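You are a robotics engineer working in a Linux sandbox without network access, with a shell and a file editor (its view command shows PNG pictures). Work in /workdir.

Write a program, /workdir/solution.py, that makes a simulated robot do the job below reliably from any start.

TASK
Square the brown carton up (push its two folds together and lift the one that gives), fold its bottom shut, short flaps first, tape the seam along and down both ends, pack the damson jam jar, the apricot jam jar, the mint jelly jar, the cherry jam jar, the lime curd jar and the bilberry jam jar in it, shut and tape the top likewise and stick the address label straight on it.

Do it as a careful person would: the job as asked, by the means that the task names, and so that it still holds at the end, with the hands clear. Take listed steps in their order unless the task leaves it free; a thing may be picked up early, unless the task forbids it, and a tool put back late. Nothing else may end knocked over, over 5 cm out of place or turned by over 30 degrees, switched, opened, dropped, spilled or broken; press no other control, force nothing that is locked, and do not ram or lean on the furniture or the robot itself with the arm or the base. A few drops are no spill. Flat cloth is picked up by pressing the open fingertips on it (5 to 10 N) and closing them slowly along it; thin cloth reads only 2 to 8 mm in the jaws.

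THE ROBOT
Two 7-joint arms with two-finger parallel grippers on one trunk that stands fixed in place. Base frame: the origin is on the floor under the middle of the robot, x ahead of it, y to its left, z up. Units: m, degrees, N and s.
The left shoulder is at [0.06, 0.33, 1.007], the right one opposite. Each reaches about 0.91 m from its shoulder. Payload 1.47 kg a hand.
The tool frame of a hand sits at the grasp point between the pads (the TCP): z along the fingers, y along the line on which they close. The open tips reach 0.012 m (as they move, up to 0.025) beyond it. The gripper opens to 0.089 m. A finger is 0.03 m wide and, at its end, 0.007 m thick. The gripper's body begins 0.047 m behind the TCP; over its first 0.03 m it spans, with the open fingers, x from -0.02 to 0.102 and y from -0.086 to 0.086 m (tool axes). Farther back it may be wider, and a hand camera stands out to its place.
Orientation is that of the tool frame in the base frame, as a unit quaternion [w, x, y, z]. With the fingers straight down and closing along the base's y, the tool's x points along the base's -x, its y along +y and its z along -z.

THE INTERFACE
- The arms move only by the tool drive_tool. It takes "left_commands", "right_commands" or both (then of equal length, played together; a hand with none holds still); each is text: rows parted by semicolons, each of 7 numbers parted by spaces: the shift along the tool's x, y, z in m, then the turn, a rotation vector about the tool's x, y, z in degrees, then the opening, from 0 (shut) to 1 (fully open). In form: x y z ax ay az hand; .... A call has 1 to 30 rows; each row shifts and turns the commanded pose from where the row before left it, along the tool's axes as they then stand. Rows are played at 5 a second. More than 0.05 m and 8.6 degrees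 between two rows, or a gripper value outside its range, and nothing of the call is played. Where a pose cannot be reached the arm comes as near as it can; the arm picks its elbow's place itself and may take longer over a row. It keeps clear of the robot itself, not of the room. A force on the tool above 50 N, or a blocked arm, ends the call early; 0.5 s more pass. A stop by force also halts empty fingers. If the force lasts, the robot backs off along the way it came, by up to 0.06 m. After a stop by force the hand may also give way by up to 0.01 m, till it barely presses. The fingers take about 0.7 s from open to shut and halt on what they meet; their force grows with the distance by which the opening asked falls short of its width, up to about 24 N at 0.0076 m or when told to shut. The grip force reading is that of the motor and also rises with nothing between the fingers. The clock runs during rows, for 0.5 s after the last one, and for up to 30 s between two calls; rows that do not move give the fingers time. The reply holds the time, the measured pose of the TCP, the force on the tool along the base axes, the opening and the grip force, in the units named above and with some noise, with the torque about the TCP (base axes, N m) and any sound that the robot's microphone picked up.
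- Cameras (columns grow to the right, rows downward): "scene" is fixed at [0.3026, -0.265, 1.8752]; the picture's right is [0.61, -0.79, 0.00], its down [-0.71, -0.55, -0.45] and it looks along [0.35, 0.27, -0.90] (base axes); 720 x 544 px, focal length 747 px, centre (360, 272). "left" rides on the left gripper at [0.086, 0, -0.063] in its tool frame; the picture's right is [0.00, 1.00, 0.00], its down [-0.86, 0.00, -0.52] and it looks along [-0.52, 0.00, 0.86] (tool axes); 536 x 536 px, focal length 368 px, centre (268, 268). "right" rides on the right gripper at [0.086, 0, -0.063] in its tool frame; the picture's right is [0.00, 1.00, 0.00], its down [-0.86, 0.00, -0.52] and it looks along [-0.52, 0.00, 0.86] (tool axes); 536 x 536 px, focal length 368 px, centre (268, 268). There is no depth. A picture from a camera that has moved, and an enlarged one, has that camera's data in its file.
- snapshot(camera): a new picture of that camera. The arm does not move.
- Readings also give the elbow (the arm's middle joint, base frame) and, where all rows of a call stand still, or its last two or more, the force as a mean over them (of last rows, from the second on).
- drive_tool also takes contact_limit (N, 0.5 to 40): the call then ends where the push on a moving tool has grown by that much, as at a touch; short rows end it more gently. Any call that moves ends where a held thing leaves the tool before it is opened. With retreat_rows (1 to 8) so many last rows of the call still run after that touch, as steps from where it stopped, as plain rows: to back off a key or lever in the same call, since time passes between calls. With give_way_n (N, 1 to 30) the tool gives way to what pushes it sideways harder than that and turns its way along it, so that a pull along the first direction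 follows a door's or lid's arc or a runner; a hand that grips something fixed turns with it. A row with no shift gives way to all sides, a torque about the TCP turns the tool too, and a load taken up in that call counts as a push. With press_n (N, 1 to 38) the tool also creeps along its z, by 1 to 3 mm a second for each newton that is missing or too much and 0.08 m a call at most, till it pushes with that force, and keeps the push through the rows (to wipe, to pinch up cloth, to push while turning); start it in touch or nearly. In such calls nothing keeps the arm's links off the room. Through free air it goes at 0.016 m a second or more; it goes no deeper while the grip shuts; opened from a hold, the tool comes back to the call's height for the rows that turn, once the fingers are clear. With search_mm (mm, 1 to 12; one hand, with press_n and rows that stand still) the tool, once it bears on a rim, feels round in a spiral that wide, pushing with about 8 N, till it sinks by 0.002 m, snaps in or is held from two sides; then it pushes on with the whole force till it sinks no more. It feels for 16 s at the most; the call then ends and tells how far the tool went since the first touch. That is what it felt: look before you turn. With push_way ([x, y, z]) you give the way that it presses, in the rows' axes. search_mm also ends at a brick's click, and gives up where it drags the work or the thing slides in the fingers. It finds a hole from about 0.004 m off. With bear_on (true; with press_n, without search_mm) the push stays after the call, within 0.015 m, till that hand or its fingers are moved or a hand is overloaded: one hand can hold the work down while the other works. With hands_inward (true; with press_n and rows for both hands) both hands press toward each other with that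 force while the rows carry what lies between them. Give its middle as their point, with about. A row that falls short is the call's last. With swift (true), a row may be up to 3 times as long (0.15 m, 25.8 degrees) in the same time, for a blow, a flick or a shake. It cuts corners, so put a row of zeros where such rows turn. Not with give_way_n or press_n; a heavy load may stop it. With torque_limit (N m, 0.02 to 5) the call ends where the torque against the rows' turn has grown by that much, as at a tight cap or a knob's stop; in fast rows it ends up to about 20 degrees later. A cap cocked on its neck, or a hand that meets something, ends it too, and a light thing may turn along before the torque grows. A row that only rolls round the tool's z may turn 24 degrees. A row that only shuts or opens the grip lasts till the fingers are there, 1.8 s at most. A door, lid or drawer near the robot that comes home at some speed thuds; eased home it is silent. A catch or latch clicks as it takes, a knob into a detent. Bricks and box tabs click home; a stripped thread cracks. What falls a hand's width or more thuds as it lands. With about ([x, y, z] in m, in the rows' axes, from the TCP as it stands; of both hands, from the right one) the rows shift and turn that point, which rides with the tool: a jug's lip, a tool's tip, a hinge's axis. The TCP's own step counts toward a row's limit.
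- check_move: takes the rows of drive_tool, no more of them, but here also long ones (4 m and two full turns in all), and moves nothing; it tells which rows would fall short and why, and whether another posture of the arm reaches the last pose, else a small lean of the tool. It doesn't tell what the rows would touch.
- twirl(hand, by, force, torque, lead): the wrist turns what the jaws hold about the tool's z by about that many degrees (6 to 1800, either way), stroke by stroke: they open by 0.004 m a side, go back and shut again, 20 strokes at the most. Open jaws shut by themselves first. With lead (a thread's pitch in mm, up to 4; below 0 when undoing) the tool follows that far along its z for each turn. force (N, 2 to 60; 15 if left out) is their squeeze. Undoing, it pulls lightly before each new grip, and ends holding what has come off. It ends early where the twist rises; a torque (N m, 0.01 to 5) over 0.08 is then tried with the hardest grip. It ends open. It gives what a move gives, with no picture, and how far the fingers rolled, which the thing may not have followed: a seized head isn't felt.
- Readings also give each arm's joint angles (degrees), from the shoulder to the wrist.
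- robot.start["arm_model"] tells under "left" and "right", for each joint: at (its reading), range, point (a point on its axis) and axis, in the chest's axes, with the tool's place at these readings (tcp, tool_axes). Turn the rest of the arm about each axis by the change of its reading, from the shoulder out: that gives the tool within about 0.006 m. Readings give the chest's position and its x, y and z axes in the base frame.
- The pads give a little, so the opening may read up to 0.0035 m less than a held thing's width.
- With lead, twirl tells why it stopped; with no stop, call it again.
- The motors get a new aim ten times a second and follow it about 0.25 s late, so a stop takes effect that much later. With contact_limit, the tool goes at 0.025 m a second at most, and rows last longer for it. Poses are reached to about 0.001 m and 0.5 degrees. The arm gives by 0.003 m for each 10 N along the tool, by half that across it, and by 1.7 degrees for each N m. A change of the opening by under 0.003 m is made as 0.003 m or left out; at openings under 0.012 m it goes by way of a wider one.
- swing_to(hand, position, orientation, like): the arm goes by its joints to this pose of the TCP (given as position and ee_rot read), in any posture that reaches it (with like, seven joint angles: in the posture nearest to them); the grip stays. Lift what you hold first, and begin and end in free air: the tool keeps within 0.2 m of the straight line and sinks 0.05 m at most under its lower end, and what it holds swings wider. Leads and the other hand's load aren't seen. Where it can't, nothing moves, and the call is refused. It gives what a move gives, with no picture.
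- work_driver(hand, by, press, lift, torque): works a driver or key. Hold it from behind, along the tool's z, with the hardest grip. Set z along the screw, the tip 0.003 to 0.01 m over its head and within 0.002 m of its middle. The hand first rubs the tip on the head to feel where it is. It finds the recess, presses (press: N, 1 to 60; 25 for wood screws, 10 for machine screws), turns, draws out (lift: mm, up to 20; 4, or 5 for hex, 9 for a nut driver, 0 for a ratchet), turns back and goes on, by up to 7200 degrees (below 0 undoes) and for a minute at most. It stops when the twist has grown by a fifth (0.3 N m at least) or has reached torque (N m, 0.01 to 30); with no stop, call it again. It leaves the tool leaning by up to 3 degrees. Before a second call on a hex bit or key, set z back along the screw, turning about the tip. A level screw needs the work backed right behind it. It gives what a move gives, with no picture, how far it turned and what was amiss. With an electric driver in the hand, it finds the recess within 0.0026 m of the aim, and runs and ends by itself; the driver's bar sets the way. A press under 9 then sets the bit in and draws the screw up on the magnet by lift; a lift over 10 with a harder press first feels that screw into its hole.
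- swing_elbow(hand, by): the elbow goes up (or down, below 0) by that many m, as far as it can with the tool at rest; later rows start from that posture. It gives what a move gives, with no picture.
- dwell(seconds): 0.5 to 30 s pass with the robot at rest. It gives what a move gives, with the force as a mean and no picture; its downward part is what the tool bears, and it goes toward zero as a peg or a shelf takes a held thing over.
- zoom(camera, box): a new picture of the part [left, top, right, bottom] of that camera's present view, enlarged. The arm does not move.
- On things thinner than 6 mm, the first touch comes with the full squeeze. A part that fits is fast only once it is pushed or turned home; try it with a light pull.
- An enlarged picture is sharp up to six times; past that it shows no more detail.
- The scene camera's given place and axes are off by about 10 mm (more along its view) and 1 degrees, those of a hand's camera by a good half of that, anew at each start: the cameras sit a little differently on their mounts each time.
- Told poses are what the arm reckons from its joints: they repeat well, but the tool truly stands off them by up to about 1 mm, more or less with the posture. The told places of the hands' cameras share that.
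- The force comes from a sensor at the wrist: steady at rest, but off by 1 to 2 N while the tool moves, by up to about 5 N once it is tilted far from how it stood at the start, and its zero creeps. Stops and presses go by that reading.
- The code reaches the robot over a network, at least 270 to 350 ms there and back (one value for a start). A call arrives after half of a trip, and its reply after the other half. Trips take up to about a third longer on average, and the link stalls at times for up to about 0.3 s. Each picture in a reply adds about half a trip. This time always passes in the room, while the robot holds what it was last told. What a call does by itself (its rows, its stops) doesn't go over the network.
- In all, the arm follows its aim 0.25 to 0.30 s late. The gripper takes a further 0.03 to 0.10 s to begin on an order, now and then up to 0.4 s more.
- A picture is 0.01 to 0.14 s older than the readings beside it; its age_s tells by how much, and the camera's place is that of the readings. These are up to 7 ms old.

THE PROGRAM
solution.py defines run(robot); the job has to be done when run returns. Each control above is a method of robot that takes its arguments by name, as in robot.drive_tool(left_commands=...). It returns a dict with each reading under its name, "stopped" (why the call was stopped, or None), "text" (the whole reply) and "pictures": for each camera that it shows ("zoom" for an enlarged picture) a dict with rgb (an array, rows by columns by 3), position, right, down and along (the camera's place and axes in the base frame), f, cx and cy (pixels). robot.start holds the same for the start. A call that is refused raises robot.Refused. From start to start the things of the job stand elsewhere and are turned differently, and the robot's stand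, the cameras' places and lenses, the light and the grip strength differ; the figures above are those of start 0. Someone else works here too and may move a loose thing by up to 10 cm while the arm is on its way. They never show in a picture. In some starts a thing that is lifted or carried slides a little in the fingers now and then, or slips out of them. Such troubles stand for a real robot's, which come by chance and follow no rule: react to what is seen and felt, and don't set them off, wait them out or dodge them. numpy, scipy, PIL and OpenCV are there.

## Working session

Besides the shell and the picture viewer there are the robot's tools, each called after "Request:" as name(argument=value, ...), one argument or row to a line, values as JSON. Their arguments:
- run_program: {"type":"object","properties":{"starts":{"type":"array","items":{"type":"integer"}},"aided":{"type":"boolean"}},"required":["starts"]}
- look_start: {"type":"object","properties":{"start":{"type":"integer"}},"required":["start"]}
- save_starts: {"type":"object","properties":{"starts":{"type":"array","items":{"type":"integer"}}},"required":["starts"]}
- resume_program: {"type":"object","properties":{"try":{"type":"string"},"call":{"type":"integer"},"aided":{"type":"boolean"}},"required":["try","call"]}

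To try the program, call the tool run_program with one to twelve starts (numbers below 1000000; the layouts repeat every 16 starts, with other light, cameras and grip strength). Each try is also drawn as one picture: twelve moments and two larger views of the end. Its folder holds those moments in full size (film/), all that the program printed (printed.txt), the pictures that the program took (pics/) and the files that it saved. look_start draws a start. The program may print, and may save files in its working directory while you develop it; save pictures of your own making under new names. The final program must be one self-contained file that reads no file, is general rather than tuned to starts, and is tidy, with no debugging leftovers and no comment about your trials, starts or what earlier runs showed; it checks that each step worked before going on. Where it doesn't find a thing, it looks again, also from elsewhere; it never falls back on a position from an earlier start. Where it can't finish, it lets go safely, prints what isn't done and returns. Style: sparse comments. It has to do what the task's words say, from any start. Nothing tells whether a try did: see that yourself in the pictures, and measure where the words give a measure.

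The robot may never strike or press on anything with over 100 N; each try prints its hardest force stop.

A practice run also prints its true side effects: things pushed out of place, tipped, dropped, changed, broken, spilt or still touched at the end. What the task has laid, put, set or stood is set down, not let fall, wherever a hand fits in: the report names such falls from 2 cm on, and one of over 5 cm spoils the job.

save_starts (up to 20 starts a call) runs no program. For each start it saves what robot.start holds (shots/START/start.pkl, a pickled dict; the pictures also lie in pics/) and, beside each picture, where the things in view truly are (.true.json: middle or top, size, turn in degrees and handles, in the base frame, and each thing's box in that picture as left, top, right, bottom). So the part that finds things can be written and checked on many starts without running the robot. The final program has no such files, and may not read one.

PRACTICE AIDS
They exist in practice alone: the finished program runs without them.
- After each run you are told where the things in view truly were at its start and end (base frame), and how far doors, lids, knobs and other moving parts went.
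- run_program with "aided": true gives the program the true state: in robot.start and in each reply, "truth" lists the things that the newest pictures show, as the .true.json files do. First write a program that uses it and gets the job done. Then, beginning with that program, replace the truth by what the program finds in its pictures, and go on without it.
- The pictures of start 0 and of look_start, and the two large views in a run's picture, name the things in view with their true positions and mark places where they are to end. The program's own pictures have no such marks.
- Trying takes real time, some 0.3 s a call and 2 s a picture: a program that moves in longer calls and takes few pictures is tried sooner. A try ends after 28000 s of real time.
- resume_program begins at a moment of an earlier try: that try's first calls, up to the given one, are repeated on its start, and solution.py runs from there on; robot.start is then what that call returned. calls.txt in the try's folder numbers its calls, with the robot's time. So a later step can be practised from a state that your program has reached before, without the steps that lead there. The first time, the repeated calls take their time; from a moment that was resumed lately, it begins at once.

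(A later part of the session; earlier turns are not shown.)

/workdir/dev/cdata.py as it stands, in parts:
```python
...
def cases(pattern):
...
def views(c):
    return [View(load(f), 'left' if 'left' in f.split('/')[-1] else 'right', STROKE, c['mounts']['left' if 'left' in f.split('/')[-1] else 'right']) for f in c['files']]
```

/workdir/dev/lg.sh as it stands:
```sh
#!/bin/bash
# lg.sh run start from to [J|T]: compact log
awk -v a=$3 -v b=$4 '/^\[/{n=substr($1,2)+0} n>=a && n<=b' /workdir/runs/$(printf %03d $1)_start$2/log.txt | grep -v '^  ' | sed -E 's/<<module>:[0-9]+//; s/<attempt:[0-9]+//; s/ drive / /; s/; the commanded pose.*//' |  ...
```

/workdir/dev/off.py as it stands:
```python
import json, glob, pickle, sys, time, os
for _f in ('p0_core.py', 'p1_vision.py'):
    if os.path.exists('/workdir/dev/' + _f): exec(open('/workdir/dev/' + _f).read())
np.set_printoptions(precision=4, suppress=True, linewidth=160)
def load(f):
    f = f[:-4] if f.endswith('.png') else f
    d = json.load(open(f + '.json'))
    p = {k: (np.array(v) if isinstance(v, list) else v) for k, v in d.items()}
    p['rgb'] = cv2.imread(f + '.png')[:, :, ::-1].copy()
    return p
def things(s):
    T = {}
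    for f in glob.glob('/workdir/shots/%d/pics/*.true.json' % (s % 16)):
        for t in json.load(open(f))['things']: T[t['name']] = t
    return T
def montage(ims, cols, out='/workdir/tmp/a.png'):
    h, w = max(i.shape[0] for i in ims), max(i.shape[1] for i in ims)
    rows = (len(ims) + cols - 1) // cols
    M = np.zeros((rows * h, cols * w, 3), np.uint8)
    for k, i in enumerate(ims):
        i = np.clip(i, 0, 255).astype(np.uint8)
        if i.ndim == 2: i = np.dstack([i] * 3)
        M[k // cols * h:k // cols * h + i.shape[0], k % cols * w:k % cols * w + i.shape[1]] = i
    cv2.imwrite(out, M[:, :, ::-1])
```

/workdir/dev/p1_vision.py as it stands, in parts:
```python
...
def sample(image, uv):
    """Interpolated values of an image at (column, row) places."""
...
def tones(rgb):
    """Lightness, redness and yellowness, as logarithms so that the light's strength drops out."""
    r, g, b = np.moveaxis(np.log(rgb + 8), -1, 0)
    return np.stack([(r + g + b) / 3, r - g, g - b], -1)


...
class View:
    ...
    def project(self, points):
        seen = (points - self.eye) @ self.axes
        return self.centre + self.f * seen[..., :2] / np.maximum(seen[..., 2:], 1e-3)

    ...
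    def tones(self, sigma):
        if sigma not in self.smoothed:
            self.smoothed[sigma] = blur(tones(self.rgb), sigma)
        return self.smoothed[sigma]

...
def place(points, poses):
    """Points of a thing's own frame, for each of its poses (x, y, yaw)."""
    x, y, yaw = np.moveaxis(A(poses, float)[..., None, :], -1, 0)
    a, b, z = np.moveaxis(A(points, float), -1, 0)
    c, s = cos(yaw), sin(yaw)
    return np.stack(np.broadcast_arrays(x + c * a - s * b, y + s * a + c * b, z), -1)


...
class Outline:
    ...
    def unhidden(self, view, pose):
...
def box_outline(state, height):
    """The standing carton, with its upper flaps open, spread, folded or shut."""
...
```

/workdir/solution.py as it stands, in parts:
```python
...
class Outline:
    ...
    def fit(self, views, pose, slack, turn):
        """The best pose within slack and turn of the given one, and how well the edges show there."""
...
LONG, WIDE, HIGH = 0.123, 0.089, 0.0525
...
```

```bash
cd /workdir/dev; cat > t6.py <<'E'
exec(open('cdata.py').read())
C = cases(sys.argv[1])
for c in C:
    V = views(c); t = time.time()
    if c['state'] == 'tube': continue
    o = box_outline(c['state'], c['height'])
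    pose, score = o.fit(V, c['expected'] + [0.07, -0.06, 8], 0.12, 15)
    t = time.time() - t
    ev = {}
    for s in ('open', 'spread', 'folded', 'shut'):
        q = box_outline(s, c['height'])
        p, sc = q.fit(V, pose, 0.004, 1)
        ev[s] = (sc - 0.45) * sum(len(q.unhidden(v, p)) for v in V) / len(V)
    print(c['run'], '%-6s' % c['state'], 'err %5.1f %5.1f %4.1f' % tuple((pose - c['true']) * [1000, 1000, 1]), 'score %.2f' % score, ' '.join('%s %4.1f' % (k[:2], v) for k, v in ev.items()), '' if max(ev, key=ev.get) == c['state'] else 'WRONG', '%.1fs' % t)
E
python3 t6.py '04[2]*'; python3 t6.py '03[67]*'
```

```text
042_start16 open   err  -0.2  -1.1  0.1 score 0.65 op 13.4 sp  3.1 fo -3.6 sh  0.9  1.6s
042_start16 spread err   2.3  -1.4 -1.3 score 0.60 op  2.0 sp 12.1 fo -1.4 sh  3.1  2.7s
042_start16 folded err  -2.8  -2.6  0.9 score 0.60 op -3.6 sp -3.0 fo  9.2 sh  7.9  1.0s
042_start16 shut   err  -1.7   0.3  0.7 score 0.61 op -4.3 sp -4.5 fo  2.9 sh  6.5  1.2s
042_start16 open   err   0.9  -0.2  0.3 score 0.65 op 11.2 sp  1.8 fo -2.8 sh  1.0  1.5s
042_start16 spread err   1.2  -1.4 -0.7 score 0.61 op  2.4 sp 11.6 fo -2.8 sh  2.8  2.5s
042_start22 open   err  -0.1  -1.2 -0.6 score 0.69 op 16.5 sp  5.3 fo -5.3 sh  1.1  1.8s
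042_start22 spread err   3.3  -1.1 -1.7 score 0.62 op  2.9 sp 13.3 fo -0.9 sh  3.3  2.8s
042_start22 folded err  -3.8  -1.0  0.8 score 0.67 op -2.1 sp  1.0 fo 13.5 sh 11.0  0.9s
042_start22 shut   err  -1.6   0.8 -0.3 score 0.70 op -1.1 sp -0.2 fo  8.5 sh 10.3  1.2s
042_start22 open   err  -1.0   1.5  0.7 score 0.71 op 15.1 sp  4.1 fo -2.1 sh  1.4  1.7s
042_start22 spread err   0.7  -0.3 -0.1 score 0.65 op  3.8 sp 15.2 fo -1.7 sh  3.0  2.6s
042_start22 spread err  -0.1   0.2  0.0 score 0.65 op  4.4 sp 14.8 fo  0.3 sh  3.4  2.4s
042_start22 folded err  -1.8  -0.2  0.3 score 0.74 op -2.7 sp  0.8 fo 16.6 sh 12.7  0.8s
042_start22 shut   err  -1.2   1.2  0.2 score 0.66 op -6.5 sp -4.8 fo  6.3 sh  7.7  1.0s
036_start7 open   err   0.9  -0.1 -0.7 score 0.63 op 11.8 sp  2.3 fo -2.4 sh  1.2  1.6s
036_start7 spread err   3.1  -2.2 -1.6 score 0.61 op  3.7 sp 12.9 fo -1.0 sh  3.4  2.7s
037_start0 open   err   0.7  -0.6 -0.7 score 0.62 op 12.0 sp  0.7 fo -3.6 sh  1.1  1.6s
037_start0 spread err   3.0  -2.4 -1.2 score 0.59 op  1.1 sp 10.9 fo -2.2 sh  2.1  2.6s
037_start6 open   err  -0.4  -0.2  0.1 score 0.64 op 12.7 sp  2.9 fo -2.8 sh  2.6  1.7s
037_start6 spread err   2.3  -0.7 -1.0 score 0.60 op  1.5 sp 12.2 fo -1.3 sh  3.9  2.7s
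037_start6 folded err  -5.1  -1.3  0.2 score 0.58 op -3.2 sp  0.2 fo  8.3 sh 10.3 WRONG 1.0s
037_start6 shut   err  -0.7   0.8 -0.4 score 0.58 op -5.8 sp -5.4 fo  0.6 sh  4.3  1.2s
037_start6 open   err   2.6  -0.5 -0.6 score 0.64 op 11.0 sp  0.8 fo -4.1 sh  0.6  1.6s
037_start6 spread err   2.1  -0.2 -1.2 score 0.62 op  2.0 sp 12.8 fo -2.2 sh  2.1  2.6s
037_start7 open   err  -0.2   0.8 -0.2 score 0.66 op 14.0 sp  2.9 fo -0.8 sh  2.9  1.6s
037_start7 spread err   3.2  -2.2 -1.6 score 0.61 op  4.3 sp 13.1 fo -0.6 sh  3.8  2.8s
037_start7 folded err  -2.9  -1.9 -0.4 score 0.63 op -0.1 sp -1.2 fo  9.5 sh 10.6 WRONG 1.0s
```

```bash
cd /workdir/dev; cat > t7.py <<'E'
exec(open('cdata.py').read())
np.set_printoptions(precision=2)
for c in cases('04[2]*') + cases('03[67]*'):
    if c['state'] != 'shut' and not (c['state']=='open' and c['height']<0.8): continue
    V = views(c); h = c['height']
    pose, score = box_outline(c['state'], h).fit(V, c['expected'], 0.03, 8)
    print(c['run'], c['state'], h)
    if c['state'] == 'shut':
        spots = [(u, h + HIGH) for u in np.linspace(-0.11, 0.11, 9)] + [(-LONG, h + z) for z in (0.045, 0.035, 0.025, 0.015, 0.005, -0.005, -0.015)]
    else: spots = [(-LONG, h - z) for z in (0.045, 0.035, 0.025, 0.015, 0.005, -0.005, -0.015)]
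    for v in V:
        t = [sample(v.tones(1), v.project(place([[u, y, z] for u, z in spots], pose))) @ [0, 1, 1] for y in (-0.01, 0.01, -0.045, 0.045)]
        print('  ', np.minimum(t[0], t[1]) - np.maximum(t[2], t[3]))
E
python3 t7.py
```

```text
042_start16 shut 0.876
   [0.33 0.48 0.64 0.67 0.67 0.63 0.55 0.51 0.51 0.07 0.22 0.34 0.35 0.32 0.29 0.12]
   [ 0.7   0.71  0.75  0.78  0.78  0.79  0.77  0.66  0.56  0.51 -0.59 -0.66 -0.69 -0.72 -0.69 -0.39]
042_start16 open 0.7925
   [0.27 0.36 0.36 0.35 0.37 0.35 0.06]
   [-0.03 -0.03 -0.    0.   -0.03 -0.02 -0.02]
042_start22 shut 0.876
   [0.38 0.53 0.7  0.74 0.74 0.68 0.63 0.56 0.55 0.46 0.49 0.4  0.49 0.39 0.24 0.13]
   [ 0.84  0.84  0.86  0.85  0.86  0.84  0.86  0.82  0.72  0.39 -0.06 -0.79 -0.82 -0.85 -0.84 -0.81]
042_start22 open 0.7925
   [0.51 0.47 0.48 0.53 0.5  0.28 0.02]
   [-0.02 -0.03 -0.01 -0.   -0.04 -0.02 -0.01]
042_start22 shut 0.7925
   [0.41 0.56 0.7  0.73 0.74 0.65 0.62 0.62 0.6  0.52 0.61 0.59 0.58 0.59 0.52 0.52]
   [ 0.85  0.86  0.86  0.88  0.86  0.86  0.9   0.82  0.73  0.48 -0.01 -0.87 -0.89 -0.89 -0.87 -0.81]
037_start6 shut 0.876
   [ 0.42  0.61  0.68  0.66  0.6   0.51  0.43  0.35  0.31 -0.02  0.   -0.03 -0.01 -0.01 -0.04 -0.02]
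   [ 0.78  0.79  0.8   0.83  0.79  0.8   0.75  0.72  0.57  0.14 -0.65 -0.71 -0.72 -0.74 -0.72 -0.48]
037_start6 open 0.7925
   [ 0.39  0.46  0.45  0.41  0.32  0.07 -0.02]
   [-0.05 -0.03 -0.01 -0.02 -0.04 -0.01 -0.09]
```

```bash
cd /workdir/dev; python3 - <<'E'
exec(open('cdata.py').read())
ims=[]
for c in cases('04[2]*'):
    if c['state'] != 'shut' and not (c['state']=='open' and c['height']<0.8): continue
    v = views(c)[0]; h=c['height']
    uv = v.project(place([[-LONG,0,h+(0.03 if c['state']=='shut' else -0.02)]], c['true']))[0].astype(int)
    ims.append(cv2.resize(v.rgb[uv[1]-60:uv[1]+60, uv[0]-60:uv[0]+60]*1.3,(480,480),interpolation=cv2.INTER_CUBIC))
montage(ims,3)
E
dev=/workdir/dev; $dev/lg.sh 42 16 1 400 | grep -A14 "tape:1156" | head -16 | cut -c1-170
```

```text
[128 t=337] roll:1133<tape:1156 | R 0.348 0.048 1.073 F(0.9 0.0 1.8) o=22.0 heard: rip, rip
[129 t=340] tape:1157 | L 0.621 0.017 0.956 F(-3.6 -0.1 10.1) o=44.8 
[130 t=344] tape:1159 | L 0.621 0.017 0.956 F(-4.0 0.0 10.6) o=44.8 | R 0.289 0.058 1.029 F(0.2 0.4 -4.3) o=22.0 heard: rip
[131 t=345] roll:1133<tape:1162 | L 0.622 0.017 0.956 F(-2.4 -0.8 10.2) o=44.8 | R 0.291 0.059 1.030 F(-3.3 0.4 -4.5) o=22.0 
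[132 t=347] roll:1133<tape:1162 | L 0.622 0.017 0.956 F(-1.3 -1.1 9.9) o=44.8 | R 0.292 0.059 1.030 F(-4.0 0.8 -4.1) o=22.0 heard: rip
[133 t=349] roll:1133<tape:1164 | L 0.622 0.017 0.956 F(-1.2 -1.2 9.9) o=44.8 | R 0.292 0.058 1.013 F(-3.3 1.1 -4.6) o=22.0 heard: rip
[134 t=351] roll:1133<tape:1165 | L 0.623 0.017 0.956 F(-1.2 -1.3 10.0) o=44.8 | R 0.292 0.059 0.988 F(-3.9 1.1 -4.2) o=22.0 heard: rip
[135 t=353] tape:1168 | L 0.623 0.017 0.956 F(-1.3 -0.9 10.1) o=44.8 | R 0.345 0.049 1.046 F(-0.4 0.0 -4.9) o=22.0 
[136 t=355] tape:1168 | L 0.623 0.018 0.956 F(-1.5 -1.1 10.0) o=44.8 | R 0.395 0.040 1.074 F(-2.3 0.4 -4.8) o=22.0 heard: snap
[137 t=358] tape:1174 | L 0.622 0.118 1.075 F(-0.5 -1.1 -0.6) o=44.0 | R 0.470 -0.206 1.206 F(0.5 0.3 -5.0) o=22.0 
[138 t=362] return_gun:1105<tape:1176 | R 0.618 -0.403 1.051 F(0.4 -0.3 -4.4) o=22.0 
[139 t=365] set_down:897<return_gun:1106 | R 0.619 -0.402 0.806 F(0.3 -0.2 -3.5) o=22.0 
[140 t=367] set_down:898<return_gun:1106 | R 0.617 -0.401 0.771 F(1.1 -0.2 -2.5) o=22.0 
[141 t=370] release:244<return_gun:1107 | R 0.618 -0.401 0.772 F(0.3 -0.3 0.1) o=55.2 
[142 t=372] return_gun:1108<tape:1176 | R 0.619 -0.401 0.922 F(0.3 -0.2 -0.2) o=55.2 
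```

View /workdir/tmp/a.png

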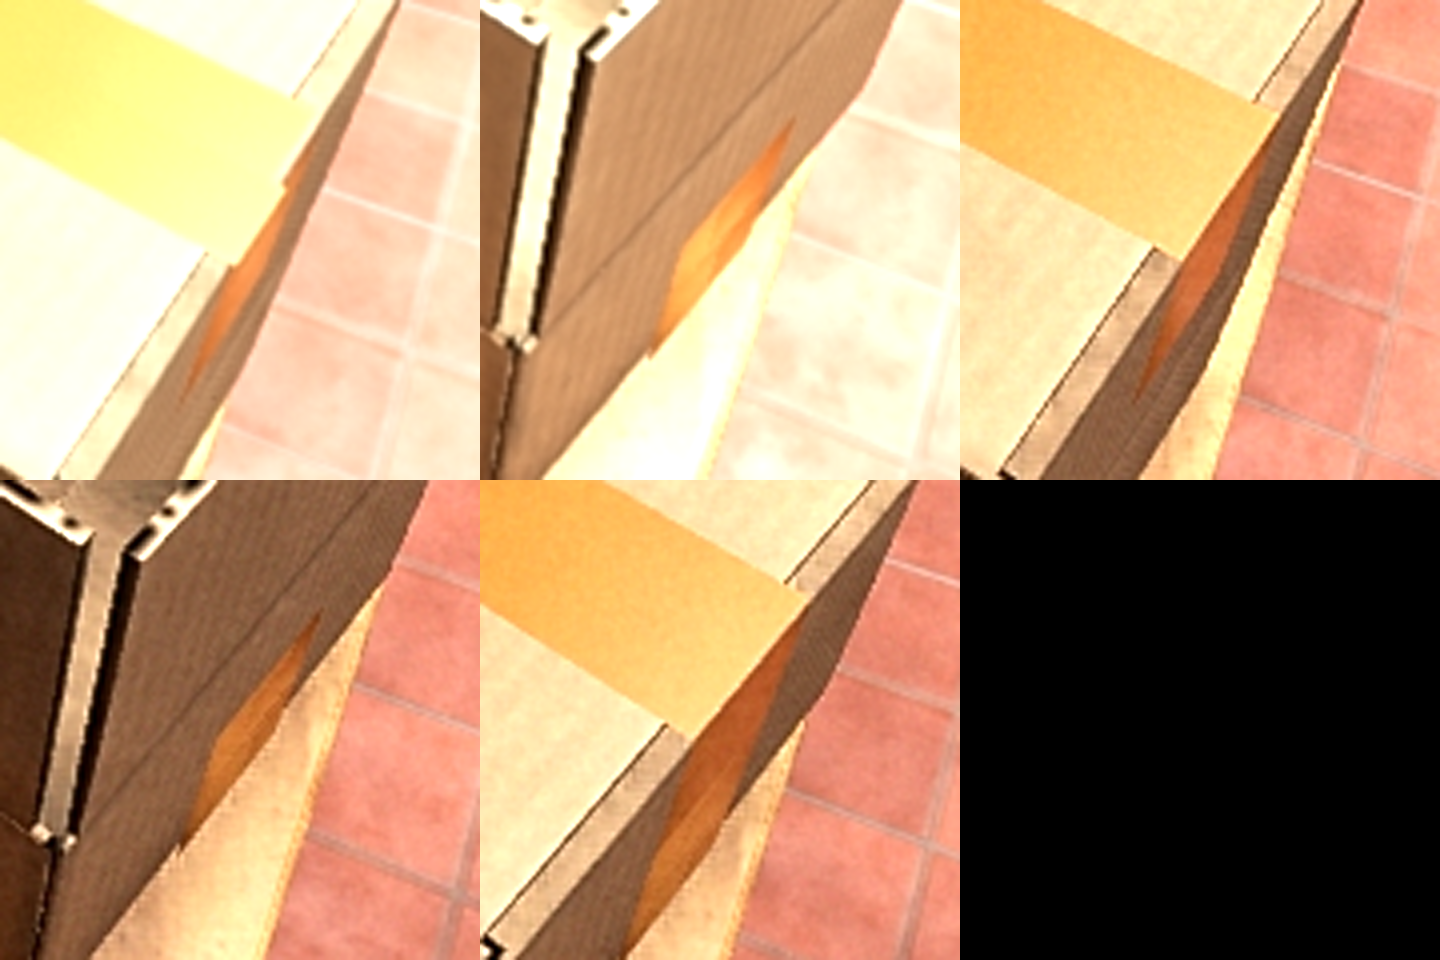

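```bash
cd /workdir; for r in runs/03[567]_start* runs/042*; do echo -n "$r: "; grep "set_down:898\|set_down:89[67]" $r/log.txt | awk '{for(i=1;i<=NF;i++) if($i=="|"){print $(i+4), $4; break}}' | awk '$1<0.822{printf "%s%s ", $1, ($2~/pack/?"p":($2~/gun/?"g":""))}'; echo; done; dev/lg.sh 42 22 156 165 T | cut -c1-180;  dev/lg.sh 42 22 285 308 | cut -c1-180
```

```text
runs/035_start0: 0.800 0.797 
runs/035_start1: 0.799 
runs/036_start0: 0.799 0.798 0.800 
runs/036_start6: 0.801 0.821 0.797 0.800 0.800 
runs/036_start7: 0.801 0.797 0.798 0.821 0.797 
runs/037_start0: 0.801 0.797 0.800 0.807 0.814 0.790 
runs/037_start6: 0.797 0.800 0.801 0.800 0.805g 0.772g 
runs/037_start7: 0.800 0.797 0.797 0.797 
runs/042_start16: 0.805 0.821 0.797 0.800 0.800 0.816 0.792 0.806g 0.771g 0.807p 0.807p 
runs/042_start17: 0.800 0.797 0.800 0.800 
runs/042_start18: 0.801 0.798 
runs/042_start19: 0.800 0.801 0.801 0.821 0.796 
runs/042_start22: 0.801 0.820 0.796 0.800 0.800 0.809g 0.774g 0.807p 0.807p 0.807p 0.808p 0.810g 0.774g 
[156 t=410] travel:867<pick_jar:876 | L 0.510 0.300 0.909 F(0.2 0.4 0.7) T(-0.06 0.03 -0.01) o=75.1 
[157 t=410] snaps pick_jar:878<pack:946 left Bt=-33 Bw=90 Ft=-33 Lt=-0 Rt=-0 Rw=90 in [0.556, 0.01, 0.748] yaw 165.0 tilt 90
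[158 t=412] pick_jar:889<pack:946 | L 0.511 0.301 0.854 F(0.1 0.4 0.3) T(-0.05 0.02 -0.01) o=75.1 
[159 t=416] pick_jar:890<pack:946 | L 0.513 0.301 0.800 F(0.5 0.6 0.4) T(-0.08 0.07 -0.02) o=75.1 
[160 t=419] grip:237<pick_jar:892 | L 0.512 0.301 0.800 F(-0.2 0.1 0.7) T(0.01 0.06 -0.02) o=49.6 
[161 t=423] pack:951 | L 0.546 0.068 0.993 F(0.1 0.1 -1.5) T(-0.01 0.01 -0.01) o=49.6 
[162 t=425] set_down:897<pack:952 | L 0.545 0.068 0.888 F(-0.1 0.2 -1.3) T(-0.03 0.01 -0.01) o=49.6 
[163 t=430] set_down:898<pack:952 | L 0.545 0.069 0.807 F(0.3 0.0 -1.0) T(0.00 0.03 0.00) o=49.6 
[164 t=432] release:244<pack:954 | L 0.545 0.069 0.807 F(1.5 -0.2 1.9) T(0.00 -0.02 0.00) o=58.3 
[165 t=437] pack:957 | L 0.481 0.299 1.020 F(0.2 0.3 0.7) T(-0.04 0.03 0.00) o=58.0 
=== STEP 11 pack the apricot jam jar <lambda> after call 165
[285 t=771] rest:249<stick_label:1183 | L 0.420 0.330 1.120 F(-0.3 0.5 0.4) o=88.8 | R 0.422 -0.328 1.121 F(0.2 0.2 -0.1) o=88.3 
[286 t=775] look_at_carton:775<find_carton:1321 | L 0.450 0.221 0.993 F(2.5 -2.2 2.7) o=88.8 | R 0.453 -0.195 0.992 F(0.3 0.1 0.4) o=88.3 
[287 t=775] snaps look_at_carton:777<find_carton:1321 left Bt=90 Bw=90 Fb=90 Ft=90 Lt=90 Rt=90 Rw=90 in [0.554, 0.012, 0.748] yaw 165.0 tilt 90
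[288 t=775] snaps look_at_carton:777<find_carton:1321 right Bt=90 Bw=90 Fb=90 Ft=90 Lt=90 Rt=90 Rw=90 in [0.554, 0.012, 0.748] yaw 165.0 tilt 90
CARTON shut 288 2 height 0.7925 expected 0.554 0.012 -15.000 true 0.554 0.012 -15.000
[289 t=780] stick_label:1185 | R 0.453 -0.248 1.050 F(0.3 0.6 0.1) o=88.3 
[290 t=783] look_down:769<stick_label:1186 | L 0.610 0.340 0.978 F(0.1 -0.5 1.1) o=88.8 
[291 t=783] snaps look_down:770<stick_label:1186 left Bb=90 Bt=90 Bw=90 Ft=90 Lt=90 Rt=90 in [0.554, 0.012, 0.748] yaw 165.0 tilt 90
[292 t=788] travel:867<stick_label:1202 | L 0.545 0.317 0.850 F(0.8 -0.7 0.9) o=53.2 
[293 t=791] stick_label:1203 | L 0.594 0.328 0.840 F(0.4 -0.8 1.6) o=53.2 
[294 t=793] stick_label:1204 | L 0.594 0.328 0.841 F(0.4 -0.8 1.4) o=0.4 
[295 t=798] stick_label:1205 | L 0.525 0.313 1.011 F(0.4 -0.6 1.7) o=0.4 
[296 t=801] travel:867<stick_label:1209 | L 0.531 0.059 0.963 F(1.3 -1.4 2.3) o=0.4 
[297 t=806] stick_label:1210 | L 0.491 0.070 0.872 F(1.4 -1.4 2.4) o=0.4 
[298 t=809] travel:867<stick_label:1213 | R 0.584 -0.061 0.907 F(0.6 0.3 -0.3) o=0.0 
[299 t=812] stick_label:1214 | R 0.586 0.040 0.869 F(-2.4 -1.0 6.9) o=0.0 
[300 t=814] stick_label:1215 | L 0.491 0.070 0.873 F(1.4 -1.4 2.2) o=12.0 
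[301 t=816] stick_label:1218 | L 0.467 0.077 0.888 F(1.1 -1.5 1.9) o=12.0 
[302 t=819] stick_label:1219 | L 0.442 0.282 1.005 F(1.8 -1.3 2.4) o=12.0 
[303 t=821] stick_label:1221 | R 0.549 0.049 0.869 F(-0.8 -1.3 5.6) o=0.0 
[304 t=823] stick_label:1221 | R 0.513 0.059 0.869 F(-1.6 -1.6 5.8) o=0.0 
[305 t=825] stick_label:1222 | R 0.513 0.059 0.948 F(0.1 0.5 0.5) o=0.0 
=== STEP 19 clear the hands rest after call 305
[306 t=830] rest:249 | L 0.420 0.330 1.121 F(-0.1 0.8 0.6) o=88.8 | R 0.424 -0.327 1.121 F(0.0 0.4 0.6) o=88.3 
[307 t=836] swing rest:254 | L 0.420 0.330 1.120 F(-0.2 0.7 0.8) o=88.8 
[308 t=836] snaps <module>:74<_run_code:88 scene Bt=90 Bw=90 Ft=90 Rt=90 Rw=90 tilt 90
```

```bash
cd /workdir; dev/lg.sh 42 22 156 238 | grep "set_down:898\|release\|grip:" | cut -c1-150; python3 - <<'E'
import json
T=json.load(open('/workdir/runs/042_start22/truth_241.json'))
T.update(json.load(open('/workdir/runs/042_start22/truth_240.json')))
for n,t in T.items():
    if 'jar' in n: print(n,t['centre'],t['tilt'])
E
```

```text
[160 t=419] grip:237<pick_jar:892 | L 0.512 0.301 0.800 F(-0.2 0.1 0.7) o=49.6 
[163 t=430] set_down:898<pack:952 | L 0.545 0.069 0.807 F(0.3 0.0 -1.0) o=49.6 
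[164 t=432] release:244<pack:954 | L 0.545 0.069 0.807 F(1.5 -0.2 1.9) o=58.3 
[170 t=449] grip:237<pick_jar:892 | L 0.472 0.393 0.800 F(0.0 0.4 0.7) o=34.3 
[193 t=498] grip:237<pick_jar:892 | L 0.537 0.411 0.800 F(-0.1 0.5 0.9) o=49.6 
[196 t=509] set_down:898<pack:952 | L 0.513 0.020 0.807 F(-0.4 0.7 0.3) o=49.6 
[197 t=511] release:244<pack:954 | L 0.513 0.021 0.807 F(0.2 0.1 0.3) o=58.0 
[203 t=528] grip:237<pick_jar:892 | L 0.694 0.220 0.800 F(-0.4 -0.1 0.5) o=49.6 
[206 t=537] set_down:898<pack:952 | L 0.610 0.050 0.823 F(-0.4 0.3 -1.4) o=49.6 
[207 t=539] release:244<pack:954 | L 0.610 0.050 0.823 F(-0.2 0.5 0.2) o=58.3 
[213 t=554] grip:237<pick_jar:892 | R 0.483 -0.312 0.800 F(0.4 0.8 0.4) o=49.6 
[216 t=564] set_down:898<pack:952 | R 0.518 -0.034 0.807 F(0.4 0.6 0.0) o=49.6 
[217 t=566] release:244<pack:954 | R 0.518 -0.034 0.807 F(0.7 0.4 0.3) o=58.0 
[223 t=583] grip:237<pick_jar:892 | R 0.556 -0.552 0.800 F(0.0 0.0 0.0) o=49.6 
[226 t=595] set_down:898<pack:952 | R 0.583 -0.052 0.823 F(-0.2 0.2 0.5) o=49.6 
[227 t=598] release:244<pack:954 | R 0.582 -0.053 0.822 F(0.0 -0.1 0.2) o=58.0 
[233 t=614] grip:237<pick_jar:892 | R 0.673 -0.576 0.801 F(0.6 1.2 0.6) o=49.9 
[236 t=625] set_down:898<pack:952 | R 0.579 0.003 0.808 F(0.0 0.6 -1.1) o=49.9 
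[237 t=627] release:244<pack:954 | R 0.579 0.003 0.808 F(-0.1 0.5 0.0) o=58.0 
damson jam jar [0.551, 0.07, 0.778] 6
apricot jam jar [0.512, 0.021, 0.779] 0
mint jelly jar [0.612, 0.052, 0.779] 0
cherry jam jar [0.522, -0.037, 0.778] 6
lime curd jar [0.582, -0.056, 0.779] 0
bilberry jam jar [0.575, 0.0, 0.778] 6
```

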